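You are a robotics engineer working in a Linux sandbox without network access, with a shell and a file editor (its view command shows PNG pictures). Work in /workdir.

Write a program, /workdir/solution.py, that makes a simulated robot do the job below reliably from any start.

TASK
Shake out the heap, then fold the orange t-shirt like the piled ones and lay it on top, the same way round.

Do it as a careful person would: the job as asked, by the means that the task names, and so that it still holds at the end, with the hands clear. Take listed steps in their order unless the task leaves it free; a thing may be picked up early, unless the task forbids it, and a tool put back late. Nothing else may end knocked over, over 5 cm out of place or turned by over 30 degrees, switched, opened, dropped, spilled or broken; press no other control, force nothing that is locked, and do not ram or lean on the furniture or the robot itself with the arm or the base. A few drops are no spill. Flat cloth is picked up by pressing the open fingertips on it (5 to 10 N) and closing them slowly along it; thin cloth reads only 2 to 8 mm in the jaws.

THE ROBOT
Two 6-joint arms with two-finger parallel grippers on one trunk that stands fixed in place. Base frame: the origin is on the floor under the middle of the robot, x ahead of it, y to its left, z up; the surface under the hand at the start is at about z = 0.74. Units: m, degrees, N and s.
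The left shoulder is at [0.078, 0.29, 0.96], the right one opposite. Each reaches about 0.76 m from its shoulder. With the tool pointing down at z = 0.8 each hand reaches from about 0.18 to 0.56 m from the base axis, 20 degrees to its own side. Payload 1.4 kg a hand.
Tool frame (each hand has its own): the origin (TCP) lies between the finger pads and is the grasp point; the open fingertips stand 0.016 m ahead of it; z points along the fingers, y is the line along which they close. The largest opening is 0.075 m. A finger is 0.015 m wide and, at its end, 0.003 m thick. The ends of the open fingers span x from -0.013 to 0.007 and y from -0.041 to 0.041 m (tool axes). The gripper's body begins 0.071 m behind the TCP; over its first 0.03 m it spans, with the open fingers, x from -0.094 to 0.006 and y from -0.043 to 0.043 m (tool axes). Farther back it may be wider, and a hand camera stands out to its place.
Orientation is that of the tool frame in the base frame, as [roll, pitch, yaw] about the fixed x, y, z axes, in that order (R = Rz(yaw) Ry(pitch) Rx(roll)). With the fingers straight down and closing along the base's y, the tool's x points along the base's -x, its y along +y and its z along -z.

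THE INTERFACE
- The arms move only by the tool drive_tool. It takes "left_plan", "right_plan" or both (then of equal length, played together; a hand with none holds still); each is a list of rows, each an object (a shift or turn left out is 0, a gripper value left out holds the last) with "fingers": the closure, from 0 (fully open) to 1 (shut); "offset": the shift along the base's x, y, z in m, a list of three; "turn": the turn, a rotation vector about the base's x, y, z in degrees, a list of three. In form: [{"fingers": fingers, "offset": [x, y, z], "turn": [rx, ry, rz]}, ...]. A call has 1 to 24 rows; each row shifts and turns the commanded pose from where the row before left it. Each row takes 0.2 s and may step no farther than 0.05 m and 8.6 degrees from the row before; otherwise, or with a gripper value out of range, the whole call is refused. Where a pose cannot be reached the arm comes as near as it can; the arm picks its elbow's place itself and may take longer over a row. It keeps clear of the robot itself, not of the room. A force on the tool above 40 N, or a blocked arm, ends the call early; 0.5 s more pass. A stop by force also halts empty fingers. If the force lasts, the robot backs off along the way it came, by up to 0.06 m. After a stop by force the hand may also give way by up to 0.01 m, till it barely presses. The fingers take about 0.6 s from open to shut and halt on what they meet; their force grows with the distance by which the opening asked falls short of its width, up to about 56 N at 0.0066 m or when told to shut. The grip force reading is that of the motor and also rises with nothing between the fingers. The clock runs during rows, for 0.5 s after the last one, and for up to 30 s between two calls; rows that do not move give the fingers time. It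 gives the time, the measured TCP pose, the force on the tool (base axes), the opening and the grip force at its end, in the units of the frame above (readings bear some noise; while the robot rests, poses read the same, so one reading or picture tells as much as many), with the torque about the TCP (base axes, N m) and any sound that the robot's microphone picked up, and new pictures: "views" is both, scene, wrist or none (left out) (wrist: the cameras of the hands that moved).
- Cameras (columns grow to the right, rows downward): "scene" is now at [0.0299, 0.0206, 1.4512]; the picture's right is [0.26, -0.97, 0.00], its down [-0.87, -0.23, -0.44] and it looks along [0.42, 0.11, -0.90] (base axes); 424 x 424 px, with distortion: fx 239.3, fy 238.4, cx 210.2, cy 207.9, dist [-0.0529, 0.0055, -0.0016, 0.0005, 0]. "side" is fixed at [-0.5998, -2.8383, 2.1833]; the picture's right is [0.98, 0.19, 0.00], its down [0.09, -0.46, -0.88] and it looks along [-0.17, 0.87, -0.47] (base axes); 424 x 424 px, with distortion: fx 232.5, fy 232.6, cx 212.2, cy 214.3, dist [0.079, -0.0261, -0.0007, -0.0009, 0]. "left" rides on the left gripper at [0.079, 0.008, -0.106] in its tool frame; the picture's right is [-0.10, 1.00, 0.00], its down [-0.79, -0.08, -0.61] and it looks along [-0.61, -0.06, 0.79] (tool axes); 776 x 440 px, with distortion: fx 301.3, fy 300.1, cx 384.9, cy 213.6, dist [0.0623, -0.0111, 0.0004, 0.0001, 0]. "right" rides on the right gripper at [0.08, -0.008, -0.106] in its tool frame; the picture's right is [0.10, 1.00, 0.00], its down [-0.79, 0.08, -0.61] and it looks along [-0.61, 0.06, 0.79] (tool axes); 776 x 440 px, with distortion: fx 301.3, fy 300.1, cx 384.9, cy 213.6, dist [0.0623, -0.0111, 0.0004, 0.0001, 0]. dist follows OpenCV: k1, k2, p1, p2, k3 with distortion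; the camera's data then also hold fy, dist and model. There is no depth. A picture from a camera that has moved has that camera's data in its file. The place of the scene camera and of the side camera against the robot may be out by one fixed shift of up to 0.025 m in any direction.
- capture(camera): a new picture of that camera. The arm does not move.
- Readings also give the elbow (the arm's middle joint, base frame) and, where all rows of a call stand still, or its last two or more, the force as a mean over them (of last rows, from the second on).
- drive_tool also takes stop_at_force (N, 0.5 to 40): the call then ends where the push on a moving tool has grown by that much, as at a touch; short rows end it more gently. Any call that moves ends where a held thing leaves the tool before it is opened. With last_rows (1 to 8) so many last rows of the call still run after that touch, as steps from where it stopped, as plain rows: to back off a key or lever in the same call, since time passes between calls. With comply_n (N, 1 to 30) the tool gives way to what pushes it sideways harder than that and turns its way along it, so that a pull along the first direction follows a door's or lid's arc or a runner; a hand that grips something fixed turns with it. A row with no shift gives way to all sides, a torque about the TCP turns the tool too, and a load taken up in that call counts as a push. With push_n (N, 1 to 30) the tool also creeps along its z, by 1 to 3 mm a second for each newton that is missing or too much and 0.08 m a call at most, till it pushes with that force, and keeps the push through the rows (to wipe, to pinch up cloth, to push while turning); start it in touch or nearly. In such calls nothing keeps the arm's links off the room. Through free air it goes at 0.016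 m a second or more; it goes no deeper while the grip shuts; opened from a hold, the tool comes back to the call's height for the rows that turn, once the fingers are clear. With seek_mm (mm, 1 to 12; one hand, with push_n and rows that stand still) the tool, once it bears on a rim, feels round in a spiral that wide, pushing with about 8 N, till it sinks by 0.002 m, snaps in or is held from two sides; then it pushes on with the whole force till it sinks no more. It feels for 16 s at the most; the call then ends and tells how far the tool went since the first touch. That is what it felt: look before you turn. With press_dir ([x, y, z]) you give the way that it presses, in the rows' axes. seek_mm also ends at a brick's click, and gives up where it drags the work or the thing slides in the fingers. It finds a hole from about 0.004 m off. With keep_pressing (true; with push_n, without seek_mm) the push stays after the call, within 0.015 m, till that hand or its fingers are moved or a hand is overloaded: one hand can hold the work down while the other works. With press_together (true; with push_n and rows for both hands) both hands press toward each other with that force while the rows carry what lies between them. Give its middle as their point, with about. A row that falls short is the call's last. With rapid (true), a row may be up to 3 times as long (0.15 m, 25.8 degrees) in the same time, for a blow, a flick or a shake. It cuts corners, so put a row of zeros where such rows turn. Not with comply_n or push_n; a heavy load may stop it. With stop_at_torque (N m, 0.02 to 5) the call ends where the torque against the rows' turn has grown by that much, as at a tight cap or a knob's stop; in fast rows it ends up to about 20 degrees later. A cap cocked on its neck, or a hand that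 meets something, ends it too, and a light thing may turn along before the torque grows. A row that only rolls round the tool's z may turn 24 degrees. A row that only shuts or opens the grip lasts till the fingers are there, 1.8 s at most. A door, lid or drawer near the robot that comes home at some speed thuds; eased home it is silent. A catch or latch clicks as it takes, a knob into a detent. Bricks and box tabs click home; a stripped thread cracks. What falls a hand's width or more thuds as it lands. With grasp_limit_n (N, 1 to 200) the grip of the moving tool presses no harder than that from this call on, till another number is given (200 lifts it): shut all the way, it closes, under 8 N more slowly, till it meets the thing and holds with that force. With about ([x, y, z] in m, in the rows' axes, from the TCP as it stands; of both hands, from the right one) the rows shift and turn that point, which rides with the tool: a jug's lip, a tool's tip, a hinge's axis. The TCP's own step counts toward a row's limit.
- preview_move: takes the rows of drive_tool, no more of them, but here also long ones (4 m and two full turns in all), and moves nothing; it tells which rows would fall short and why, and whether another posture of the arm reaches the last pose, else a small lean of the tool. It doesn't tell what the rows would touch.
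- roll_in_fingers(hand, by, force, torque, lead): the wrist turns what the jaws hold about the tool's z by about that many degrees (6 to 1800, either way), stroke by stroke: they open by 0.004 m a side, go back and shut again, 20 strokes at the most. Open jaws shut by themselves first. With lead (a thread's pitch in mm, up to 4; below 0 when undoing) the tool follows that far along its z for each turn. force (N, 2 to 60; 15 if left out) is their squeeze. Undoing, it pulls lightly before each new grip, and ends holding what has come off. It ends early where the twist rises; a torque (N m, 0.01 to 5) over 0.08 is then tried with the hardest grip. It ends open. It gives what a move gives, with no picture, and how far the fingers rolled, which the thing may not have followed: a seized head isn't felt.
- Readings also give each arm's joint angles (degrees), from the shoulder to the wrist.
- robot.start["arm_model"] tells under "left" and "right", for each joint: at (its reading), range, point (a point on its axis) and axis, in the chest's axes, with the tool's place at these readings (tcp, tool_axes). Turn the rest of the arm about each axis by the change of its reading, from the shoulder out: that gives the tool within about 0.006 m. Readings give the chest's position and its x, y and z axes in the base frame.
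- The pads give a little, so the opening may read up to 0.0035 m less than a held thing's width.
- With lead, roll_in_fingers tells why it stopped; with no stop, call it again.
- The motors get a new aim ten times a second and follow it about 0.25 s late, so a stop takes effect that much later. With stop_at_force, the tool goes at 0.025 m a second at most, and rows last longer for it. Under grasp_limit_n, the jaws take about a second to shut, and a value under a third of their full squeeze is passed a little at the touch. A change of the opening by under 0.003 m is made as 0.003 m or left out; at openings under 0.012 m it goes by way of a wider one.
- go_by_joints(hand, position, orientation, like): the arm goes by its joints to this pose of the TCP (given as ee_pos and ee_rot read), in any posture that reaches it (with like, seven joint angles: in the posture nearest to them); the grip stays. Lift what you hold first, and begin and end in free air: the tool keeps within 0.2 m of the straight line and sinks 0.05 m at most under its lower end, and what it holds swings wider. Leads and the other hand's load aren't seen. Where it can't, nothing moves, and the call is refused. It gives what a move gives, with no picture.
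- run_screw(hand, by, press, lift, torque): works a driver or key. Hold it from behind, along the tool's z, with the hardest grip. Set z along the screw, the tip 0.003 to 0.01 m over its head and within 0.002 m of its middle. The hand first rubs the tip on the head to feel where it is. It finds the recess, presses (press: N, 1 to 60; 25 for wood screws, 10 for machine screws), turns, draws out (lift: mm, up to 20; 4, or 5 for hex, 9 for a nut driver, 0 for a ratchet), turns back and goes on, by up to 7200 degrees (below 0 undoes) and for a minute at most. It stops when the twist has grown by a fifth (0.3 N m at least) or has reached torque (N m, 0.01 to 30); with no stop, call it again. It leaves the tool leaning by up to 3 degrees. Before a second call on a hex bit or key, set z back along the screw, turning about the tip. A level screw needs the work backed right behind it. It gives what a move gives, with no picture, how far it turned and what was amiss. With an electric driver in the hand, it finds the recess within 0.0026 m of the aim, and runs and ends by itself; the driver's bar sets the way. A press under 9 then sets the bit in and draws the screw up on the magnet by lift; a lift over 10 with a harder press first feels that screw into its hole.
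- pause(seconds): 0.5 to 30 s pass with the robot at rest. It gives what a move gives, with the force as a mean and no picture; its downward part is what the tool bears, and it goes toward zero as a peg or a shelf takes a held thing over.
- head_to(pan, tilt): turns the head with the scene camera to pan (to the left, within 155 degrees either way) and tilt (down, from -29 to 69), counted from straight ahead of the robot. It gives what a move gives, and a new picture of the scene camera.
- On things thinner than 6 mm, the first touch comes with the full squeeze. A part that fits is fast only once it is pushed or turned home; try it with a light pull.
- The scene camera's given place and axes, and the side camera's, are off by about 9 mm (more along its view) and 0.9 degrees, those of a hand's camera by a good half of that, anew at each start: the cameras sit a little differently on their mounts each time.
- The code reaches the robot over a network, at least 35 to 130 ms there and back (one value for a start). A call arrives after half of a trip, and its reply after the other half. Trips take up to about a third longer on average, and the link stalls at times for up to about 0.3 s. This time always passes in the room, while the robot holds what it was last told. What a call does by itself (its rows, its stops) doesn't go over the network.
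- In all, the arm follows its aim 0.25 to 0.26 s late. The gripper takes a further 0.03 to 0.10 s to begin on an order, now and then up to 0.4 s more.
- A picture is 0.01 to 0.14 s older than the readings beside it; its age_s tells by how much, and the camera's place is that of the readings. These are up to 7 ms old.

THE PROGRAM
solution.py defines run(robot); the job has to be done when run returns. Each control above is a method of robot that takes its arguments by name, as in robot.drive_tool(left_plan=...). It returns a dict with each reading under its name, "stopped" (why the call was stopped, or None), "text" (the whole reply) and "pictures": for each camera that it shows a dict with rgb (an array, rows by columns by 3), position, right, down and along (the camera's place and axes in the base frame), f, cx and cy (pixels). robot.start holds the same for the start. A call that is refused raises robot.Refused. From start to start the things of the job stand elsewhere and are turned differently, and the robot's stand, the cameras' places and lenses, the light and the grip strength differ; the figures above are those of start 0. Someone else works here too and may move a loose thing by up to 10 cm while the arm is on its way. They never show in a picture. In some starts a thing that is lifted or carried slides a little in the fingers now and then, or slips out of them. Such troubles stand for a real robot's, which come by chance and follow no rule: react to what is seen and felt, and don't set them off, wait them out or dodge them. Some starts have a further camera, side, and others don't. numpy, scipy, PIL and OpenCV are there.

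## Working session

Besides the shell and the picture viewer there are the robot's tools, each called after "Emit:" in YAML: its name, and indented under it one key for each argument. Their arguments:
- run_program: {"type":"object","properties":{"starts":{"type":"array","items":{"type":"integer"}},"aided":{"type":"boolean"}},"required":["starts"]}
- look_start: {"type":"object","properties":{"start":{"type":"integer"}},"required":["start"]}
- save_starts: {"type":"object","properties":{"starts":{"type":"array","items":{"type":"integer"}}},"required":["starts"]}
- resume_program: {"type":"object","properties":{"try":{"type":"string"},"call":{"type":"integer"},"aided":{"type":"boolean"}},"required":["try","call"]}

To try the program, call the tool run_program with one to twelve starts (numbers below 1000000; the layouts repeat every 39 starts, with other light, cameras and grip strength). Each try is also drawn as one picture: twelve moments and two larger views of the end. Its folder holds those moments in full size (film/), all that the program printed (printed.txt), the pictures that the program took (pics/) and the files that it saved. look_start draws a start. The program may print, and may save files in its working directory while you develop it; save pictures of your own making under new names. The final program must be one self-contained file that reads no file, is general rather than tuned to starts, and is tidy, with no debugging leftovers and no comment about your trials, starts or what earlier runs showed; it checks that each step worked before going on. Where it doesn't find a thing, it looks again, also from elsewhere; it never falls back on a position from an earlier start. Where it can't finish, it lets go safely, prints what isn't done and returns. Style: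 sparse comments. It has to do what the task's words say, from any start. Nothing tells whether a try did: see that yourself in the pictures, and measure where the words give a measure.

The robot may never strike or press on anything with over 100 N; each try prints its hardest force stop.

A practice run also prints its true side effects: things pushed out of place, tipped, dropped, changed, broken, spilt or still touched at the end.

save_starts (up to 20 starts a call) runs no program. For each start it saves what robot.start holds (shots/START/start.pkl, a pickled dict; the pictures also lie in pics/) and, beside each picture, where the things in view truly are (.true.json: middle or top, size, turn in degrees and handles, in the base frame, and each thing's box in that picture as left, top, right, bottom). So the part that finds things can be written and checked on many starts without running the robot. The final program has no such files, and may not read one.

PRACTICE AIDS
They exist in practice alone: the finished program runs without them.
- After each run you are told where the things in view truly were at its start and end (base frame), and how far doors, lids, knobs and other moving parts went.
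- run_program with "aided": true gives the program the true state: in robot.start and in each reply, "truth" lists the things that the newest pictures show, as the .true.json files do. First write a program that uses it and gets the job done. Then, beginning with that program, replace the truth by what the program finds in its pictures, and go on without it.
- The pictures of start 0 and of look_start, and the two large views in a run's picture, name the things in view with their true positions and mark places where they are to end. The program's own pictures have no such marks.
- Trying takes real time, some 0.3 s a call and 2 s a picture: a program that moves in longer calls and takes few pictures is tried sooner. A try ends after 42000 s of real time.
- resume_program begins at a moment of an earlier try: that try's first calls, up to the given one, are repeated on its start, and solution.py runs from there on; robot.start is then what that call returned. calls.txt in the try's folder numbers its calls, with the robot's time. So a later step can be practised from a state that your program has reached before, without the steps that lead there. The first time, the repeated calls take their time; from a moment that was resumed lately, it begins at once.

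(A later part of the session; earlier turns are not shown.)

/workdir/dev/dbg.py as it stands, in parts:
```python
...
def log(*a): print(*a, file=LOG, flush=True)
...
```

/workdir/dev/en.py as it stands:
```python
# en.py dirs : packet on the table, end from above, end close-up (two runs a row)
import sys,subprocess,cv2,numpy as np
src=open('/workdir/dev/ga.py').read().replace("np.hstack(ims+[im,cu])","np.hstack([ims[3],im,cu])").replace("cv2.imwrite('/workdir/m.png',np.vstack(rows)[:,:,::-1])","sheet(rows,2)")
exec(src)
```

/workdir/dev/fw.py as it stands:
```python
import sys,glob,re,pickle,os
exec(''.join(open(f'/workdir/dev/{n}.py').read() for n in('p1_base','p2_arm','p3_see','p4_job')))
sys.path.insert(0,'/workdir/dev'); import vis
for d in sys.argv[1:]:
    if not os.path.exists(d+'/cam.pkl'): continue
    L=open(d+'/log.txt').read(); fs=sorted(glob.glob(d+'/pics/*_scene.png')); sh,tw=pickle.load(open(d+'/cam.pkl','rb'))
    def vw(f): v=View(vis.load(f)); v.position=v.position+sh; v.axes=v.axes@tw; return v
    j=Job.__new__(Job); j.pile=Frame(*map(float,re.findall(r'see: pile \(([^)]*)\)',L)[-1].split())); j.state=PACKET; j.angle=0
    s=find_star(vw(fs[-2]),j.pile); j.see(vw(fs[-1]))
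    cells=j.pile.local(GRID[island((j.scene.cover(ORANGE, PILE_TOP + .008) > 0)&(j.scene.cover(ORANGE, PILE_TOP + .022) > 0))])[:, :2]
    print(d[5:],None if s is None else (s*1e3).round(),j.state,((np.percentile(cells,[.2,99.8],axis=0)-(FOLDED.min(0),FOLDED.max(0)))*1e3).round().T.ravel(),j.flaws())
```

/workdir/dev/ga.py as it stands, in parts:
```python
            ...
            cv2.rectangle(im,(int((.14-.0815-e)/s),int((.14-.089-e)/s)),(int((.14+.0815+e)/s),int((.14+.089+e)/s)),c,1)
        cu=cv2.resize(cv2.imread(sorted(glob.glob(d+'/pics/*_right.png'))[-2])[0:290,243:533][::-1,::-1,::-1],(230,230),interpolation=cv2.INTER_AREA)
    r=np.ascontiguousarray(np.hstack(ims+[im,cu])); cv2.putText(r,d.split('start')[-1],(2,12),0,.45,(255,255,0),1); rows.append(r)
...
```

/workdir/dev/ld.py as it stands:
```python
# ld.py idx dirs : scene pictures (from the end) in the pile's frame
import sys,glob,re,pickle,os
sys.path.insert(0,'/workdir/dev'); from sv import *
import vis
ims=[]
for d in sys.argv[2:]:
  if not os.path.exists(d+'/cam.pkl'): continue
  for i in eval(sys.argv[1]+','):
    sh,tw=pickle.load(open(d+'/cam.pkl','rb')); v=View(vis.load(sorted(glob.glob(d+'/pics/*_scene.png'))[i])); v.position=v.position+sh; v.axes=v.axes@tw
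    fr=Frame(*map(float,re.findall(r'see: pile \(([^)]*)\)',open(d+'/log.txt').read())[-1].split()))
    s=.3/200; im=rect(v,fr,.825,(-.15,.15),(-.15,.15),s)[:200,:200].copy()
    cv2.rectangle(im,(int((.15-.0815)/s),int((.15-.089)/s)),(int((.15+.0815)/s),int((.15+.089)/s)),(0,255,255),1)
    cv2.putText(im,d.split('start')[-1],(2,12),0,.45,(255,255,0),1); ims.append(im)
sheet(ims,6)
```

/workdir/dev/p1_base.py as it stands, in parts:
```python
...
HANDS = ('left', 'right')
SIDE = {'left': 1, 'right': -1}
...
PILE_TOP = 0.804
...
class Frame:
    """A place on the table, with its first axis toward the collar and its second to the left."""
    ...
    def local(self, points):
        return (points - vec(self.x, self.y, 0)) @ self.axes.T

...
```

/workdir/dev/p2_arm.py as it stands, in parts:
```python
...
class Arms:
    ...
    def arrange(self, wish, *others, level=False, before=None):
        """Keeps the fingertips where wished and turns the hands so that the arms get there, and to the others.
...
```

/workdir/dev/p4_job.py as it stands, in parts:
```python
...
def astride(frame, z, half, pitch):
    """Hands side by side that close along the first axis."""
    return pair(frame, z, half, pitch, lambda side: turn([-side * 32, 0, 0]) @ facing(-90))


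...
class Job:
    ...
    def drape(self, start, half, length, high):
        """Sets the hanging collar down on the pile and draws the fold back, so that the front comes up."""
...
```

```bash
cd /workdir && sed -i "s|re.findall(r'pile \\\\((\[^)\]\*)\\\\)',''.join(l for l in open(d+'/log.txt') if ' T c' in l))\[-1\]|(re.findall(r'pile \\\\(([^)]*)\\\\)',''.join(l for l in open(d+'/log.txt') if ' T c' in l)) or re.findall(r'see: pile \\\\(([^)]*)\\\\)',open(d+'/log.txt').read()))[-1]|" dev/ga.py && python3 dev/en.py runs/054_start* && python3 dev/fw.py runs/054_start*; for d in runs/054_start*; do echo $d $(grep -h landing $d/log.txt | tr -d ' ' | sed 's/landing//') $(grep -o 'box ([^)]*) [0-9.]* x [0-9.]*' $d/log.txt | sed 's/box ([^)]*)//') $(grep '>gather' $d/log.txt | grep -o 'g0\.[0-9]*'); done
```

```text
054_start20 [-24.   0.] 6 [  6. -10.   3.  -2.] []
054_start21 [-24.  18.] 6 [ 0. -6. 14.  9.] []
054_start22 [-19.   8.] 6 [ 6. -7. 14. 13.] []
054_start23 [-28.  13.] 6 [-2. -5.  6.  9.] []
054_start24 [-24.   2.] 6 [-6. -2.  8.  5.] []
054_start25 [-38.  19.] 6 [-11. -21.  20.  16.] []
054_start26 [-21.  12.] 6 [ -1. -10.   7.   0.] []
054_start27 [-14.   0.] 6 [ 14. -10.  -3.   7.] []
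054_start28 [-16.  21.] 6 [ -3. -14.  17.   8.] []
054_start29 [-18.  -3.] 6 [ 6. -5.  3. -6.] []
054_start30 [-19.   8.] 6 [-8. -2.  7.  3.] []
054_start31 [-19.   7.] 6 [ 7. -3.  7. 12.] []
runs/054_start20 [-11.-4.] 0.341 x 0.131 0.171 x 0.147 g0.0043 g0.0029 g0.0068 g0.0065
runs/054_start21 [-5.8.] 0.334 x 0.131 0.182 x 0.144 g0.0036 g0.0025 g0.0076 g0.0079
runs/054_start22 [5.9.] 0.338 x 0.223 0.336 x 0.133 0.176 x 0.148 g0.0030 g0.0030 g0.0065 g0.0062
runs/054_start23 [0.0.] 0.341 x 0.147 0.176 x 0.162 g0.0045 g0.0034 g0.0074 g0.0070
runs/054_start24 [0.0.] 0.340 x 0.135 0.185 x 0.148 g0.0052 g0.0034 g0.0070 g0.0065
runs/054_start25 [0.0.] 0.339 x 0.139 0.178 x 0.153 g0.0050 g0.0043 g0.0076 g0.0056
runs/054_start26 [7.-4.] 0.339 x 0.134 0.185 x 0.150 g0.0048 g0.0044 g0.0070 g0.0059
runs/054_start27 [-7.24.] [-3.13.] [-1.4.] 0.332 x 0.140 0.179 x 0.156 g0.0029 g0.0044 g0.0067 g0.0061
runs/054_start28 [13.30.] [17.9.] 0.337 x 0.136 0.184 x 0.150 g0.0029 g0.0023 g0.0075 g0.0070
runs/054_start29 [15.-20.] [13.-9.] 0.345 x 0.220 0.341 x 0.134 0.187 x 0.148 g0.0036 g0.0042 g0.0063 g0.0063
runs/054_start30 [0.0.] 0.340 x 0.140 0.186 x 0.156 g0.0028 g0.0028 g0.0081 g0.0070
runs/054_start31 [6.42.] [4.13.] [8.13.] 0.347 x 0.220 0.344 x 0.129 0.179 x 0.141 g0.0049 g0.0027 g0.0080 g0.0068
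```

View /workdir/m.png

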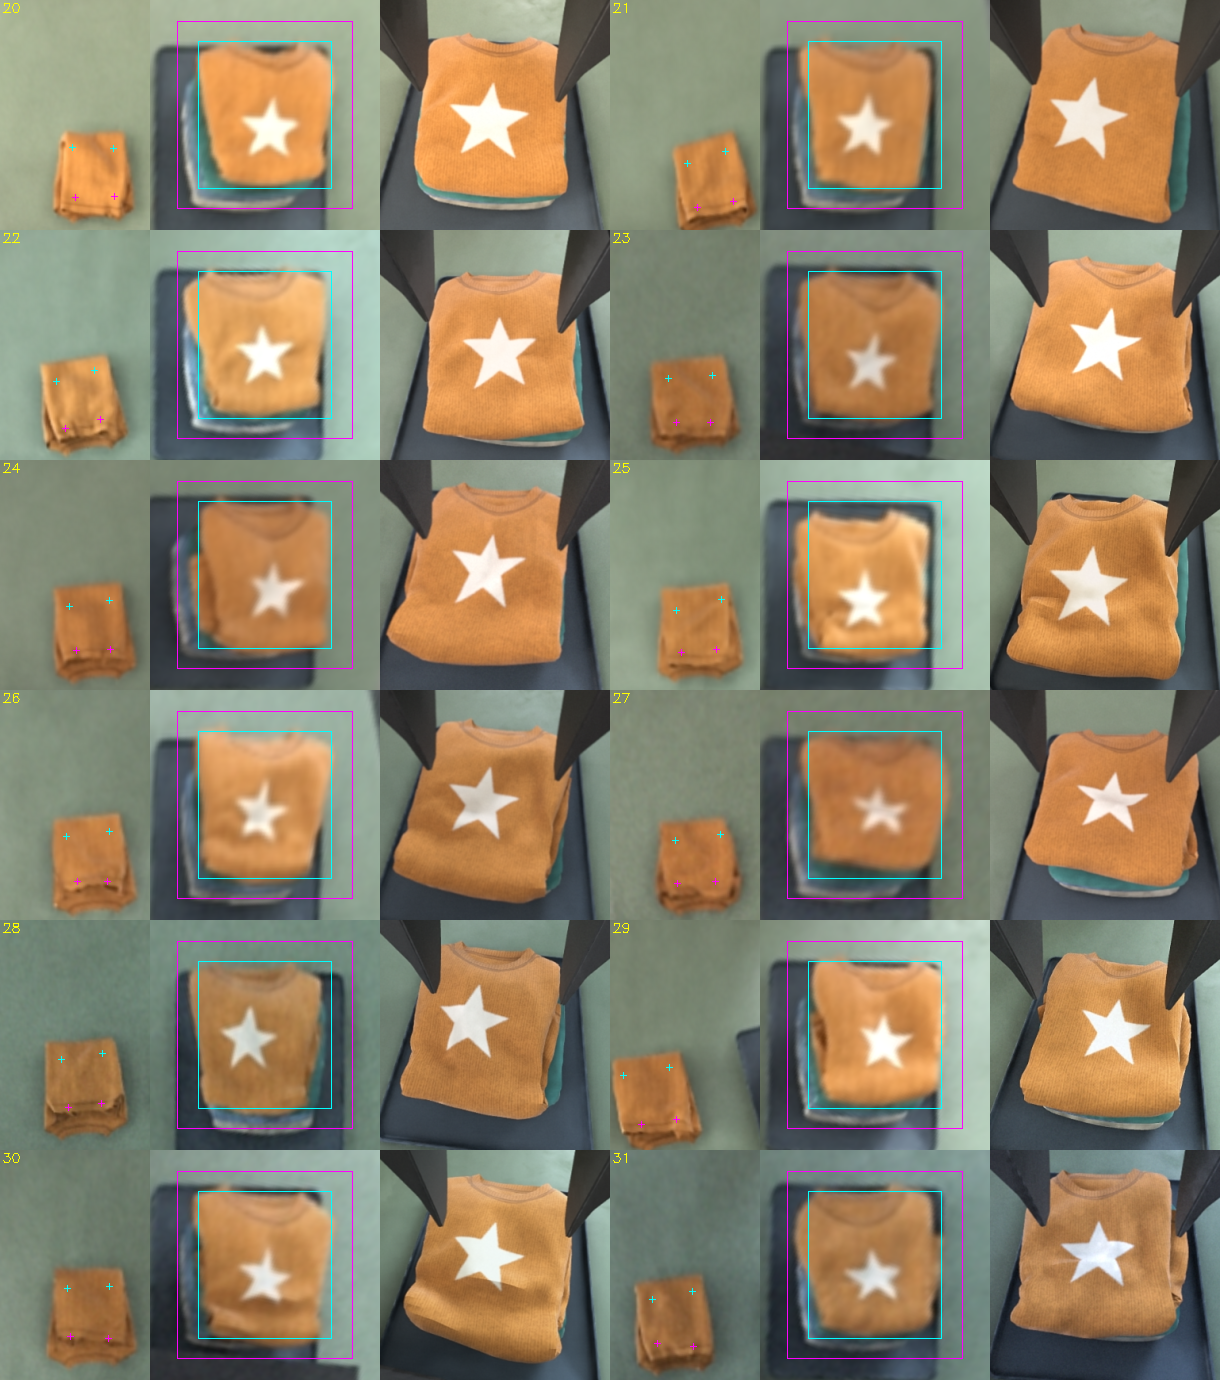

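```bash
cd /workdir && cat > dev/sd.py <<'E'
# sd.py dirs : the end from the side
import sys,glob,cv2,numpy as np
ims=[]
for d in sys.argv[1:]:
    im=cv2.imread(sorted(glob.glob(d+'/pics/*_right.png'))[-1])[0:270,188:588].astype(np.float32); im=(im*115/im.mean()).clip(0,255).astype(np.uint8)
    cv2.putText(im,d.split('start')[-1],(2,12),0,.45,(0,255,255),1); ims.append(im)
while len(ims)%3: ims.append(ims[0]*0)
cv2.imwrite('m.png',np.vstack([np.hstack(ims[i:i+3]) for i in range(0,len(ims),3)]))
E
python3 dev/sd.py runs/054_start*; grep -v ' T c' runs/054_start27/log.txt | sed -n '/^040/,/^047/p' | cut -c1-260; grep -A1 '^070' runs/054_start24/log.txt | cut -c1-420
```

```text
040 fold_right>fold_side>take>set_down>set_down t=102/662 | l [ 0.611 -0.036  0.764] e[0 0 4] F[-4  3  2] g0.0395 | r [ 0.379 -0.104  0.758] e[0 2 1] F[-5 -2  2] g0.0401
041 fold_right>fold_side>take>set_down>set_down>press t=107/701 | l [ 0.614 -0.036  0.744] e[ 29 -15  48] F[ 2 -2  7] g0.0397 | r [ 0.382 -0.103  0.741] e[11  9 15] F[-1 -1  9] g0.0399
       stand left off [-5. 14. -1.] rot(tool) [0. 0. 0.] slope 2.2 agree 0.89 at [ 0.609 -0.022] cpu 0.1
       stand right off [-2. -0. -0.] rot(tool) [-6.5  2.8  2.4] slope 4.4 agree 0.97 at [ 0.38  -0.103] cpu 0.1
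042 fold_right>fold_side>take>set_down>set_down t=108/713 | l [ 0.612 -0.034  0.748] e[  1   2 -12] F[10 -7 -4] g0.0395 | r [ 0.37  -0.106  0.752] e[-3 -1 -5] F[-4 -2  0] g0.0401
043 fold_right>fold_side>take>set_down>set_down>press t=109/720 | l [ 0.62  -0.042  0.765] e[ 36 -21  69] F[-8  5  2] g0.0395 | r [ 0.377 -0.101  0.755] e[10  9 27] F[-3 -3  2] g0.0401
   !! ['right hand out of reach, approached as far as the arm can: row 2 (row 2: the arm would meet the other arm; short by 0.004 m and 0.0 degrees)'] [([178.6, 42.1, 164.1], [34.3, 75.2, 0.0, 38.0, 26.5, 103.5, 13.9]), ([-174.7, 4.3, 139.8], [28.7, 42.1, 0.0,
   MISSED the hands could not get down to the shirt
044 ease                         t=110/720 | l [ 0.618 -0.042  0.767] e[-2  1 -6] F[-3  3  0] g0.0395 | r [ 0.375 -0.102  0.755] e[-2 -1 -7] F[-2 -1  0] g0.0401
   !! ['right hand out of reach, approached as far as the arm can: row 1 (row 1: the arm would meet the other arm; short by 0.004 m and 0.0 degrees)'] [([178.4, 41.6, 163.9], [34.3, 75.2, 0.0, 37.3, 27.8, 103.5, 13.9]), ([-174.3, 4.1, 139.8], [28.7, 42.1, 0.0,
045 let_go                       t=111/721 | l [ 0.618 -0.042  0.768] e[0 0 1] F[-5  3  0] g0.0296 | r [ 0.376 -0.102  0.755] e[1 0 0] F[ 0 -1  0] g0.0300
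046 let_go                       t=113/723 | l [ 0.613 -0.025  0.849] e[ -3   3 -18] F[-2  2 -2] g0.0296 | r [ 0.35  -0.106  0.859] e[-2 -2 -6] F[ 1 -1 -3] g0.0300
047 look>park>travel             t=117/725 | l [0.25  0.522 0.955] e[ 0  2 -5] F[4 4 2] g0.0296 | r [ 0.199 -0.578  0.98 ] e[-1  2  0] F[-2  4 -3] g0.0300
070 fold_hem>unclasp             t=179/1157 | l [0.325 0.083 0.791] e[ 3 -5  6] F[-2 -1  1] g0.0320 | r [0.329 0.011 0.799] e[-1 16 13] F[ 0  1 -1] g0.0322
   !! ["right hand out of reach, approached as far as the arm can: row 1 (row 1: the arm can't take that pose from this posture; short by 0.0 m and 3.0 degrees)"] [([147.4, 36.1, 43.1], [24.3, 14.8, 0.0, 144.2, -3.2, 48.3, -92.4]), ([-136.5, 37.2, -36.2], [38.5, 22.4, 0.0, 141.9, -27.8, 52.8, -74.8])]
```

View /workdir/m.png

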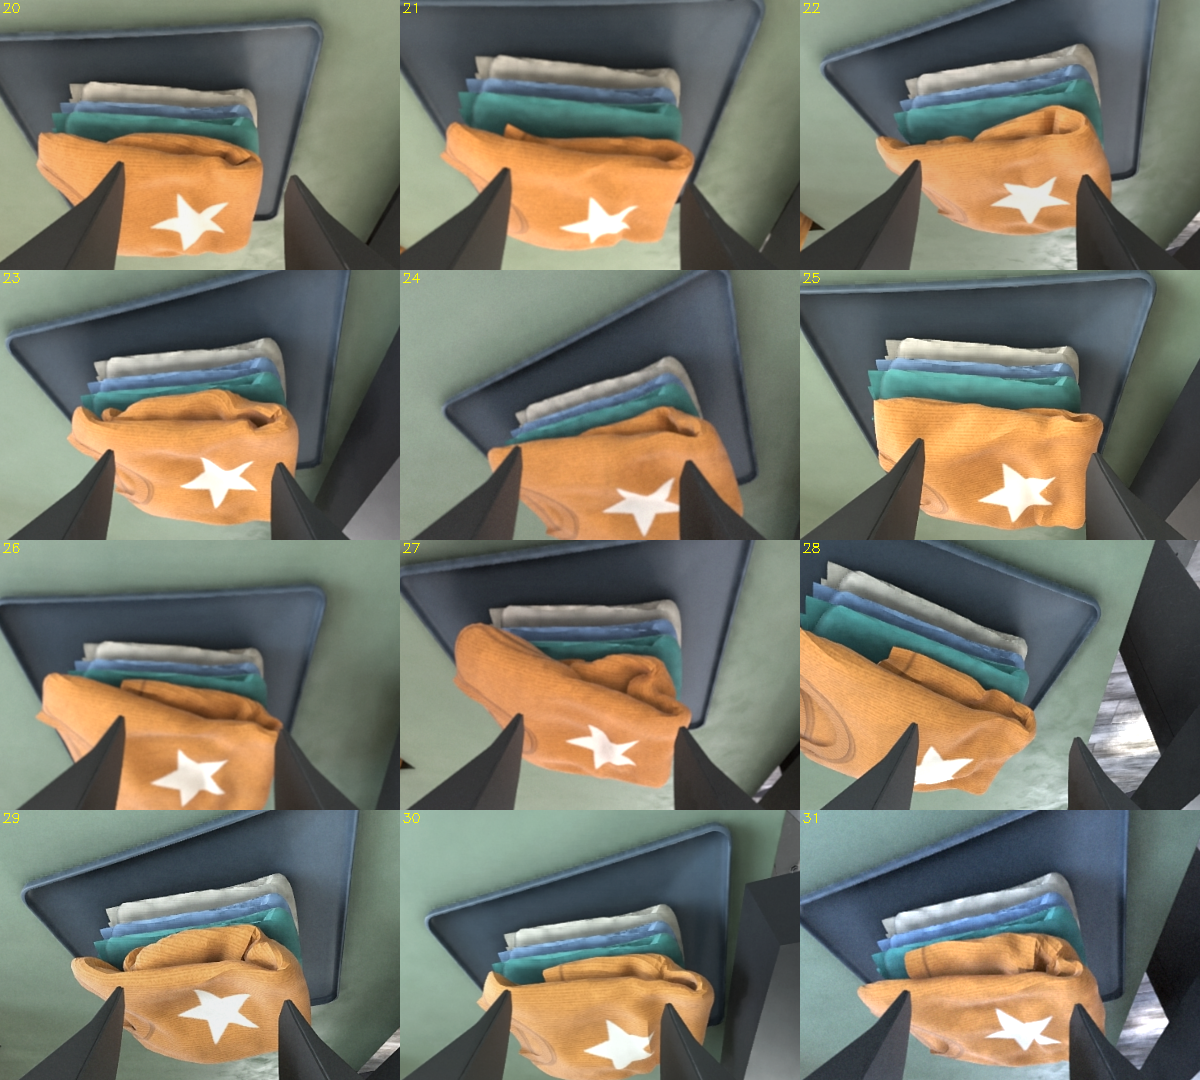

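```bash
cd /workdir && cat > dev/t5.py <<'E'
# t5.py dirs : attitudes at the end of the drape
import sys,re
exec(''.join(open(f'/workdir/dev/{n}.py').read() for n in('p1_base','p2_arm','p3_see','p4_job')))
class A(Arms):
    def __init__(s): s.pile=None; s.log=[]
    def carry(s,*w,**k): s.aim=w[-1]; s.log.append(w[-1])
    def play(s,*a,**k): pass
    def let_go(s): pass
for d in sys.argv[1:]:
    L=open(d+'/log.txt').read(); p=Frame(*map(float,re.findall(r'see: pile \(([^)]*)\)',L)[-1].split()))
    j=Job.__new__(Job); j.arms=A(); j.pile=j.arms.pile=p; j.bias=dict.fromkeys(HANDS,np.zeros(3)); j.landing=lambda:(0,0)
    g=Frame(.34,.05,5); j.arms.aim=j.arms.arrange(astride(g,.99,.051,10)); j.drape(g,.051,.09,PILE_TOP+.185)
    s='%-4s(%.2f %.2f %3d)'%(d.split('start')[-1],p.x,p.y,p.angle)
    for h in HANDS:
        R=p.axes@j.arms.aim[h][1]; y=R[:,1]*np.sign(R[0,1]+R[2,1]); z=R[:,2]
        s+=' | %s pitch %3d yskew %3d lean %3d'%(h[0],np.degrees(np.arctan2(y[2],y[0])),np.degrees(np.arcsin(y[1])),np.degrees(np.arcsin(-z[1]*SIDE[h])))
    l=[l for l in L.split('\n') if 'drape>swing' in l][-1]
    print(s,[(p.local(np.array(m.split(),float))*1e3-(0,0,804)).round().astype(int).tolist() for m in re.findall(r'\| [lr] \[([^\]]*)\]',l)],re.findall(r' e(\[[^\]]*\])',l))
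E
python3 dev/t5.py runs/054_start*; tail -8 runs/054_start30/calls.txt; tail -9 runs/054_start30/log.txt | cut -c1-60; python3 dev/ld.py -3 runs/054_start*
```

```text
20  (0.37 -0.33  -4) | l pitch  51 yskew   0 lean  32 | r pitch  52 yskew   0 lean  32 [[-45, 41, 30], [-42, -48, 36]] ['[ 1 -7  1]', '[1 2 2]']
21  (0.35 -0.36 -10) | l pitch  44 yskew  -4 lean  31 | r pitch  44 yskew   4 lean  31 [[-61, 43, 40], [-57, -45, 26]] ['[ 2 -5 11]', '[ 3 -1  1]']
22  (0.38 -0.23  11) | l pitch  51 yskew   0 lean  32 | r pitch  52 yskew   0 lean  32 [[-57, 47, 38], [-47, -35, 28]] ['[ 3 -3 10]', '[3 2 2]']
23  (0.29 -0.24  10) | l pitch -14 yskew  28 lean  25 | r pitch  40 yskew  14 lean  48 [[-51, 44, 37], [-45, -47, 32]] ['[ 1 -8  7]', '[-1  4  2]']
24  (0.33 -0.40  10) | l pitch  25 yskew  -3 lean  52 | r pitch  52 yskew   0 lean  32 [[-57, 47, 48], [-57, -47, 42]] ['[ 2 -3 10]', '[-1  1  4]']
25  (0.31 -0.29   1) | l pitch  20 yskew -18 lean  25 | r pitch  55 yskew  26 lean  44 [[-60, 46, 40], [-52, -50, 31]] ['[ 2 -5 12]', '[1 0 2]']
26  (0.36 -0.41 -11) | l pitch  52 yskew   0 lean  37 | r pitch  52 yskew   0 lean  32 [[-62, 48, 56], [-61, -48, 37]] ['[ 4 -1 16]', '[ 4 -1  2]']
27  (0.38 -0.32   1) | l pitch  51 yskew   0 lean  32 | r pitch  52 yskew   0 lean  32 [[-34, 47, 37], [-56, -51, 31]] ['[-2 -3  8]', '[ 3 -1  5]']
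28  (0.41 -0.23 -24) | l pitch  51 yskew   0 lean  32 | r pitch  34 yskew  20 lean  44 [[-56, 47, 29], [-72, -43, 24]] ['[ 3 -3 -1]', '[ 5 -3 -1]']
29  (0.38 -0.16  15) | l pitch  51 yskew   0 lean  32 | r pitch  52 yskew   0 lean  37 [[-77, 48, 36], [-59, -48, 37]] ['[ 2 -1  7]', '[-4  0 -3]']
30  (0.28 -0.34   4) | l pitch  -4 yskew -14 lean  40 | r pitch  55 yskew  32 lean  48 [[-64, 41, 46], [-59, -39, 35]] ['[-1 -9 14]', '[0 6 5]']
31  (0.34 -0.21  13) | l pitch  28 yskew -13 lean  28 | r pitch  52 yskew   0 lean  37 [[-43, 51, 35], [-71, -43, 40]] ['[4 2 6]', '[ 2  1 -1]']
86 225.4 s drive_tool
87 226.4 s drive_tool
88 228.4 s drive_tool
89 233.3 s drive_tool
90 233.4 s capture
91 235.3 s drive_tool
92 237.8 s drive_tool
93 241.2 s drive_tool
086 stack>drape                  t=225/1573 | l [ 0.214 -0.2
087 stack>drape>let_go           t=226/1586 | l [ 0.215 -0.2
088 stack>drape>let_go           t=228/1606 | l [ 0.225 -0.2
089 look>park>travel             t=233/1609 | l [0.253 0.521
090 look                         t=0/1610
    see: pile (0.283 -0.340 4.6) state 6 area 0.0311
091 _run_code>closeup>travel     t=235/1612 | r [ 0.252 -0.3
092 _run_code>closeup>travel     t=238/1614 | r [ 0.261 -0.4
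093 closeup>park>travel          t=241/1616 | l [0.253 0.52 
```

View /workdir/m.png

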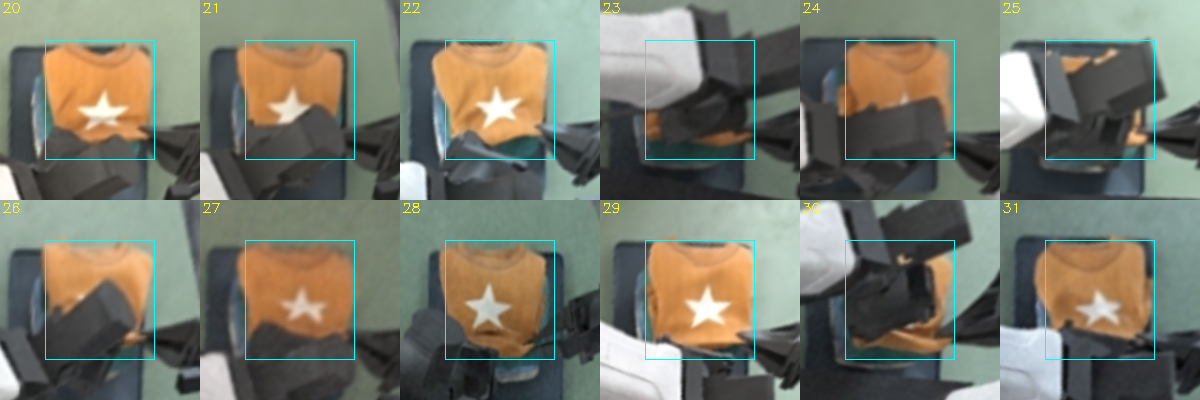

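```bash
cd /workdir; ls; ls dev; wc -l dev/p1_base.py dev/p2_arm.py dev/p3_see.py dev/p4_job.py; cat dev/mk.sh dev/bk.sh
```

```text
__pycache__
dev
m.png
m1.png
pics
runs
shots
solution.py
start0
top.png
an.py
bk.sh
ck.py
cl.py
col.py
cr.py
dbg.py
dr.py
dry.py
dry2.py
dry3.py
e1.py
e10.py
e11.py
e12.py
e13.py
e2.py
e3.py
e4.py
e5.py
e6.py
e7.py
e8.py
e9.py
en.py
ev.py
fitc.py
fitc2.py
fitk.py
fl.py
fo.py
fw.py
ga.py
gp.py
gq.py
gv.py
hc.py
kin.py
l1.py
la.py
ld.py
le.py
lib0.py
lib1.py
lib2.py
ly.py
mk.sh
mont.py
mp.py
p1_base.py
p2_035.py
p2_040.py
p2_042.py
p2_047.py
p2_048.py
p2_049.py
p2_050.py
p2_051.py
p2_052.py
p2_054.py
p2_arm.py
p2_old.py
p3_035.py
p3_040.py
p3_047.py
p3_048.py
p3_049.py
p3_050.py
p3_051.py
p3_052.py
p3_054.py
p3_old.py
p3_see.py
p4_023.py
p4_035.py
p4_038.py
p4_040.py
p4_042.py
p4_043.py
p4_044.py
p4_047.py
p4_048.py
p4_049.py
p4_050.py
p4_051.py
p4_052.py
p4_054.py
p4_hang.py
p4_job.py
p4_old.py
pk.sh
probe.py
ps.py
reach.py
reach2.py
reach3.py
sc.py
sd.py
seq.py
sm.py
st.py
sv.py
sz.py
t1.py
t2.py
t3.py
t4.py
t5.py
tops.py
tpl.py
v.py
vis.py
wd.py
wfit.py
wp.py
wv.py
x.py
x_037.py
x_wide.py
   77 dev/p1_base.py
  299 dev/p2_arm.py
  390 dev/p3_see.py
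  469 dev/p4_job.py
 1235 total
#!/bin/bash
cd /workdir; cat dev/p1_base.py dev/p2_arm.py dev/p3_see.py dev/p4_job.py > solution.py
[ "$1" = final ] || cat dev/dbg.py $@ >> solution.py
python3 -m py_compile solution.py && wc -l solution.py
#!/bin/bash
cd /workdir/dev; cp p2_arm.py p2_$1.py; cp p3_see.py p3_$1.py; cp p4_job.py p4_$1.py; ./mk.sh dev/v.py
```

```bash
cd /workdir; cat dev/p1_base.py dev/p2_arm.py
```

```text
"""Shakes out the orange t-shirt, folds it like the piled ones and lays it on their pile."""
import copy
from contextlib import suppress

import cv2
import numpy as np
from scipy.ndimage import binary_fill_holes, distance_transform_edt
from scipy.optimize import least_squares
from scipy.spatial.distance import cdist
from scipy.spatial.transform import Rotation

HANDS = ('left', 'right')
SIDE = {'left': 1, 'right': -1}
UP = np.array([0., 0., 1.])
TABLE = 0.74
PILE_TOP = 0.804
FLOOR = TABLE + .002
TIP = 0.016


class Failed(Exception):
    """A step did not work."""


class Missed(Failed):
    """A grip did not work, and the shirt has not been lifted."""


def vec(*values):
    return np.array(values, float)


def dot(a, b):
    return (a * b).sum(-1, keepdims=True)


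def unit(degrees):
    return vec(np.cos(np.radians(degrees)), np.sin(np.radians(degrees)), 0)


def turn(degrees):
    return Rotation.from_rotvec(np.array(degrees, float), degrees=True).as_matrix()


def turn_between(start, end):
    return Rotation.from_matrix(end @ start.T).as_rotvec(degrees=True)


def facing(heading, lean=0, tilt=0):
    """Fingers down, closing across the heading; lean swings them ahead, tilt to the left."""
    return turn([0, 0, heading]) @ turn([tilt, 0, 0]) @ turn([0, -lean, 0]) @ np.diag([-1., 1, -1])


class Frame:
    """A place on the table, with its first axis toward the collar and its second to the left."""

    def __init__(self, x, y, angle):
        self.x, self.y, self.angle = x, y, angle
        self.axes = np.array([unit(angle), unit(angle + 90), UP])

    def __call__(self, along, across, z=0.):
        return self.world(vec(along, across, z))

    def world(self, points):
        return vec(self.x, self.y, 0) + points @ self.axes

    def local(self, points):
        return (points - vec(self.x, self.y, 0)) @ self.axes.T

    def moved(self, along=0., across=0., angle=0.):
        return Frame(*self(along, across)[:2], self.angle + angle)

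    def toward(self, other, share):
        return Frame(*(a + (b - a) * share for a, b in
                       ((self.x, other.x), (self.y, other.y), (self.angle, other.angle))))


# ---------------------------------------------------------------- arms

BASES = {hand: vec(.06, .3 * SIDE[hand], .96) for hand in HANDS}
LINKS = (0.264, 0.2522, 0.0739, 0.1825)
KINK = 13.75
JOINT_LOW, JOINT_HIGH = vec(-150, -84, 30, -83, -70, -112), vec(150, 114, 165, 83, 70, 112)
STIFFNESS = vec(80, 78, 80, 15, 12, 12)
RADII = vec(*[.035] * 4, .05, .04, .04, .04, .045, .035, .04, .035, .04, .05, .03, .025)
WRIST, BULKY = slice(8, 11), [-4, -3, -1]
# Balls round a hand (tool axes from the fingertips, and radius), which must clear the trunk's front beam.
HULL = np.array([(-.075, .041, -.078, .027), (-.075, -.041, -.078, .027), (-.008, .016, -.076, .05),
                 (-.008, -.016, -.076, .05), (.097, 0, -.13, .018), (-.012, 0, -.037, .049), (-.042, 0, -.193, .032)])
BEAM = (-1, -1, .8), (.161, 1, .858)
LEEWAY = np.array([(lean, tilt, yaw) for lean in range(-40, 41, 5) for tilt in range(-45, 46, 9)
                   for yaw in range(-30, 31, 10)], float)


def outside(points, low, high):
    """How far the points are from the box between these corners."""
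    return np.linalg.norm(points - np.clip(points, low, high), axis=-1)


class Posture:
    """Joints and covering balls of an arm with its fingertips at tip; takes many attitudes at once."""

    def __init__(self, hand, tip, attitude):
        base, x, z = BASES[hand], attitude[..., 0], attitude[..., 2]
        wrist = tip - LINKS[3] * z - .044 * x
        out = (wrist - base) * vec(1, 1, 0)
        out /= np.sqrt(dot(out, out))
        across = np.cross(UP, out)
        last = z - across * dot(z, across)
        last /= np.sqrt(dot(last, last))
        normal = np.cross(last, across)
        shoulder, knuckle = base + .02 * out, wrist - LINKS[2] * last
        span = np.sqrt(dot(knuckle - shoulder, knuckle - shoulder))

        def pitch(v):
            return np.arctan2(dot(v, out), v[..., 2:]) % (2 * np.pi)

        bend = (LINKS[0] ** 2 + span ** 2 - LINKS[1] ** 2) / (2 * LINKS[0] * span)
        upper = pitch(knuckle - shoulder) - np.arccos(np.clip(bend, -1, 1))
        elbow = shoulder + LINKS[0] * (out * np.sin(upper) + UP * np.cos(upper))
        fore = pitch(knuckle - elbow)
        self.joints = vec(0, 0, KINK, -KINK, 0, 0) + np.degrees(np.concatenate(
            [np.arctan2(out[..., 1:2], out[..., :1]), upper, fore - upper, pitch(last) - fore,
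             np.arcsin(dot(z, across)), np.arctan2(dot(np.cross(x, normal), z), -dot(normal, x))], -1))
        self.slack = (np.minimum(self.joints - JOINT_LOW, JOINT_HIGH - self.joints).min(-1)
                      - 1e3 * np.maximum(span[..., 0] - LINKS[0] - LINKS[1], 0))
        self.balls = np.stack([
            *(a + (b - a) * t for a, b in ((shoulder, elbow), (elbow, knuckle)) for t in (0, .25, .5, .75)),
            knuckle, wrist + .04 * normal, wrist + .07 * normal, wrist + .035 * z, tip - .13 * z - .044 * x,
            tip - .11 * z - .05 * x, tip - .05 * z, tip - .122 * z + .08 * x], -2)
        hull = np.concatenate([self.balls[..., WRIST, :], tip + HULL[:, :3] @ np.swapaxes(attitude, -1, -2)], -2)
        self.clearance = (outside(hull, *BEAM) - np.r_[RADII[WRIST], HULL[:, 3]]).min(-1)
        self.pivots = [base, shoulder, elbow, knuckle, wrist, wrist]
        self.hinges = [UP, across, across, across, normal, z]


def pose_of(hand, joints):
    out, across = unit(joints[0]), unit(joints[0] + 90)
    upper, fore, last = (out * np.sin(a) + UP * np.cos(a) for a in
                         np.radians(np.cumsum(joints[1:4]) - vec(0, KINK, 0)))
    z = last * np.cos(np.radians(joints[4])) + across * np.sin(np.radians(joints[4]))
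    x = turn(z * joints[5]) @ np.cross(across, last)
    wrist = BASES[hand] + .02 * out + vec(*LINKS[:3]) @ np.array([upper, fore, last])
    return wrist + LINKS[3] * z + .044 * x, np.column_stack([x, np.cross(z, x), z])


def pressing(hand, tip, attitude, force):
    """The command under which the soft joints press the fingertips down at tip with that force."""
    arm = Posture(hand, tip, attitude)
    hinges = np.array(arm.hinges)
    levers = np.cross(hinges, tip - np.array(arm.pivots))
    give = levers @ (-force * UP) / STIFFNESS
    return tip + give @ levers, turn(np.degrees(give @ hinges)) @ attitude


def sunk(hand, pose, z):
    """The pose at height z on the slanting line along which the arm gives way when it presses down."""
    tip, attitude = pose
    give = pressing(hand, tip, attitude, 1)[0] - tip
    return tip + give * (z - tip[2]) / give[2], attitude


def gaps(left, right):
    apart = cdist(left.reshape(-1, 3), right.reshape(-1, 3)).reshape(*left.shape[:2], *right.shape[:2])
    return (apart - RADII[:, None, None] - RADII).min((1, 3))


def attitudes(hand, tips, wish, pile, level, before):
    """The least costly attitudes near the wished one at all tips: costs, attitudes and balls at each tip."""
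    leeway = LEEWAY[LEEWAY[:, 1] == 0] if level else LEEWAY
    options = wish @ turn(np.outer(leeway[:, 0], [0, -1, 0])) @ turn(np.outer(leeway[:, 1], [1, 0, 0]))
    cost, margin = leeway ** 2 @ vec(1, 1, 4 if level else 2), 7 if level else 4
    if before:
        options = options @ turn(np.outer(leeway[:, 2], [0, 0, 2]))
        rolls = Posture(hand, tips[0], options).joints[:, 5] - Posture(hand, *before[hand]).joints[5]
        cost += 1e3 * np.maximum(np.abs(rolls) - 80, 0) + .2 * (turn_between(before[hand][1], options) ** 2).sum(1)
    else:
        options = turn(np.outer(leeway[:, 2], UP)) @ options
    arms = [Posture(hand, tip, options) for tip in tips]
    for arm in arms:
        room = arm.balls[:, BULKY, 2] - TABLE
        if pile is not None:
            room = np.minimum(room, outside(pile.local(arm.balls[:, BULKY]), (-.09, -.085, 0), (.09, .085, PILE_TOP)))
        room = np.minimum((room - RADII[BULKY]).min(1) - .01, arm.clearance - .02)
        elbow = np.minimum(arm.joints[:, 2] - JOINT_LOW[2], JOINT_HIGH[2] - arm.joints[:, 2])
        cost += (1e6 * np.maximum(-room, 0) + 1e3 * np.maximum(margin - arm.slack, 0)
                 + (60 if before else 1e3) * np.maximum(margin + 15 - elbow, 0))
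    best = np.argsort(cost)[:200]
    return cost[best], options[best], [arm.balls[best] for arm in arms]


def shifted(poses, offset):
    return {hand: (tip + (offset[hand] if isinstance(offset, dict) else offset), attitude)
            for hand, (tip, attitude) in poses.items()}


def parted(poses, distance):
    """The poses with each hand that much farther from the other one."""
    line = poses['left'][0] - poses['right'][0]
    return shifted(poses, {hand: line / np.linalg.norm(line) * distance * SIDE[hand] for hand in HANDS})


def jaws(poses, opening):
    """The poses at which the lower fingertips of tilted jaws, that far open, lie at the given ones."""
    return shifted(poses, {hand: attitude[:, 1] * np.sign(attitude[2, 1]) * opening / 2
                           for hand, (_, attitude) in poses.items()})


class Arms:
    """Moves the hands by poses: {hand: (fingertip position, attitude)}."""

    PARKED = {'left': (vec(.25, .52, .96), facing(0, 10)), 'right': (vec(.2, -.58, .98), facing(-40))}

    def __init__(self, robot):
        self.robot, self.reading, self.pile = robot, robot.start, None
        self.aim = {hand: self.pose(hand) for hand in HANDS}

    def pose(self, hand):
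        attitude = Rotation.from_euler('xyz', self.reading[hand + '_ee_rot'], degrees=True).as_matrix()
        return np.array(self.reading[hand + '_ee_pos']) + TIP * attitude[:, 2], attitude

    def sight(self, hand):
        return self.reading['pictures'][hand], *self.pose(hand), self.reading[hand + '_finger_gap']

    def holding(self, least=.0004):
        """Whether each hand has at least that much cloth between its fingers."""
        return [least < self.reading[hand + '_finger_gap'] < .02 for hand in HANDS]

    def arrange(self, wish, *others, level=False, before=None):
        """Keeps the fingertips where wished and turns the hands so that the arms get there, and to the others.

        Level keeps the slope of the jaws. Given the poses before, the hands stay near them.
        """
        options = [attitudes(hand, [poses[hand][0] for poses in (wish, *others)], attitude, self.pile, level, before)
                   for hand, (_, attitude) in wish.items()]
        total = options[0][0]
        if len(wish) == 2:
            apart = np.min(list(map(gaps, options[0][2], options[1][2])), 0)
            total = total[:, None] + options[1][0] + 2e5 * np.maximum(.036 - apart, 0)
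        picks = np.unravel_index(total.argmin(), total.shape)
        return {hand: (wish[hand][0], option[1][i]) for hand, option, i in zip(wish, options, picks)}

    def chain(self, *wishes):
        """Arranges one wish after the other, from where the hands are."""
        ways = [self.aim]
        for wish in wishes:
            ways.append(self.arrange(wish, before=ways[-1]))
        return ways[1:]

    def play(self, steps, openings=None, views=None, **options):
        """Runs one row a step and returns whether all were done."""
        for first in range(0, len(steps), 24):
            plans = {hand + '_plan': [] for hand in steps[0]}
            for i, step in enumerate(steps[first:first + 24], first):
                for hand, (tip, attitude) in step.items():
                    tip0, attitude0 = self.aim[hand]
                    row = {'offset': (tip - tip0 - TIP * (attitude - attitude0)[:, 2]).tolist(),
                           'turn': turn_between(attitude0, attitude).tolist()}
                    if openings is not None:
                        row['fingers'] = float(1 - openings[min(i, len(openings) - 1)] / .075)
                    plans[hand + '_plan'].append(row)
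                    self.aim[hand] = tip, attitude
            if views and first + 24 >= len(steps):
                options['views'] = views
            self.reading = self.robot.drive_tool(**plans, **options)
            if self.reading['stopped'] or 'short by' in self.reading['text']:
                self.aim.update({hand: self.pose(hand) for hand in steps[0]})
                return False
        return True

    def route(self, ways, speed, rate=40):
        """Steps of one row each along the ways, at that speed and turning rate."""
        keys = [{hand: self.aim[hand] for hand in ways[0]}, *ways]
        turns = [{h: turn_between(a[h][1], b[h][1]) for h in b} for a, b in zip(keys, ways)]
        times = np.cumsum([0] + [
            max(max(np.linalg.norm(b[h][0] - a[h][0]) / speed, np.linalg.norm(t[h]) / rate, 1e-6) for h in b)
            for a, b, t in zip(keys, ways, turns)])
        steps = []
        for now in np.linspace(0, times[-1], int(times[-1] / .2) + 2)[1:]:
            i = min(np.searchsorted(times, now), len(ways)) - 1
            share = (now - times[i]) / (times[i + 1] - times[i])
            steps.append({h: (tip + (ways[i][h][0] - tip) * share, turn(turns[i][h] * share) @ attitude)
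                          for h, (tip, attitude) in keys[i].items()})
        return steps

    def go(self, *ways, speed=.2, rest=0, **options):
        steps = self.route(ways, speed)
        return self.play(steps + steps[-1:] * rest, **options)

    def travel(self, goal, **options):
        """Goes through free air by even turns of the joints."""
        for _ in range(3):
            ends = {h: (Posture(h, *self.aim[h]).joints, Posture(h, *goal[h]).joints) for h in goal}
            ways = [{h: pose_of(h, a + (b - a) * share) for h, (a, b) in ends.items()}
                    for share in np.linspace(0, 1, 13)[1:-1]]
            arrived = self.go(*ways, goal, speed=.235, **options)
            astray = [hand for hand in goal if np.linalg.norm(self.pose(hand)[0] - goal[hand][0]) > .016]
            if arrived and not astray:
                return
            self.aim.update({hand: self.pose(hand) for hand in astray})
        raise Failed('the hands could not get to their place')

    def park(self, **options):
        self.travel(self.PARKED, **options)

    def carry(self, *ways, speed=.18, **options):
        """Follows the ways with cloth in both hands, and goes on after a mere hitch."""
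        for _ in range(3):
            done = self.go(*ways, speed=speed, **options)
            if not all(self.holding()):
                raise Failed('the shirt slipped out of the fingers')
            if done:
                return
            distance = [sum(np.linalg.norm(way[h][0] - self.aim[h][0]) for h in HANDS) for way in ways]
            ways = ways[min(np.argmin(distance) + 1, len(ways) - 1):]
        if distance[-1] > .04:
            raise Failed('the hands could not carry the shirt on')

    def press(self, poses, force, **options):
        """Lowers the fingertips on to what lies under them, till they press with about that force."""
        poses = dict(poses)
        ways = [{hand: sunk(hand, pose, pose[0][2] + .012) for hand, pose in poses.items()}]
        for _ in range(4):
            if not self.go(*ways, {hand: pressing(hand, *pose, force) for hand, pose in poses.items()},
                           speed=.025, rest=2, stop_at_force=25, **options):
                raise Missed('the hands could not get down to the shirt')
            excess = {hand: self.reading.get(hand + '_mean force', self.reading[hand + '_force'])[2] - force
                      for hand in poses}
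            wrong = [hand for hand in poses if not -1.5 < excess[hand] < 8]
            if not wrong:
                return
            ways = []
            for hand in wrong:
                poses[hand] = sunk(hand, poses[hand], self.pose(hand)[0][2] - (.002 if excess[hand] < 0 else 0))

    def pinch(self, opening):
        """Closes the pressing fingertips along the cloth."""
        self.play([shifted(self.aim, UP * .0015 * (i % 2)) for i in range(7)],
                  openings=[*np.linspace(opening, .015, 6)[1:], 0])

    def ease(self):
        """Takes any pressure off the fingertips."""
        self.go({hand: (self.pose(hand)[0] + UP * .008, self.aim[hand][1]) for hand in HANDS}, speed=.05)

    def let_go(self):
        self.play([self.aim] * 2, openings=[.03])
        back = shifted(self.aim, {hand: -.04 * attitude[:, 2] for hand, (_, attitude) in self.aim.items()})
        self.go(*self.chain(back, shifted(parted(back, .025), UP * .07)), speed=.1)

    def grounded(self, poses, opening):
        """Eases tilted jaws that press on the table, and returns the poses of their lower fingertips."""
        self.play([{hand: pressing(hand, *sunk(hand, pose, self.pose(hand)[0][2]), 2) for hand, pose in poses.items()}])
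        return jaws(self.aim, -opening)

    def wedge(self, end, opening):
        """Slides the lower fingertips of tilted jaws under the cloth to the end, and returns their poses."""
        for _ in range(4):
            if self.go(jaws(end, opening), speed=.025, stop_at_force=22):
                return end
            stuck = max(HANDS, key=lambda hand: np.linalg.norm(jaws(end, opening)[hand][0] - self.aim[hand][0]))
            end = {**end, **shifted({stuck: end[stuck]}, UP * .0015)}
            self.go({stuck: shifted(parted(self.aim, .004), UP * .004)[stuck]})
        raise Missed('the fingers could not get under the shirt')

    def gather(self, start, end, opening):
        """Shuts tilted jaws while their lower fingertips slide along the table from start to end."""
        openings = [*np.linspace(opening, .015, 8)[1:], 0, 0]
        self.play([jaws(shifted(start, {hand: (end[hand][0] - start[hand][0]) * (opening - width) / (opening - .01)
                                        for hand in HANDS}), width) for width in np.maximum(openings, .01)],
                  openings=openings)

    def unclasp(self, way):
        """Opens tilted jaws and draws them off the cloth's end along the way."""
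        self.play([self.aim] * 2, openings=[.032])
        self.go(*self.chain(shifted(self.aim, way)), speed=.06)
        self.go(*self.chain(*(shifted(parted(self.aim, .5 * rise), UP * rise) for rise in (.03, .06, .1))), speed=.15)
```

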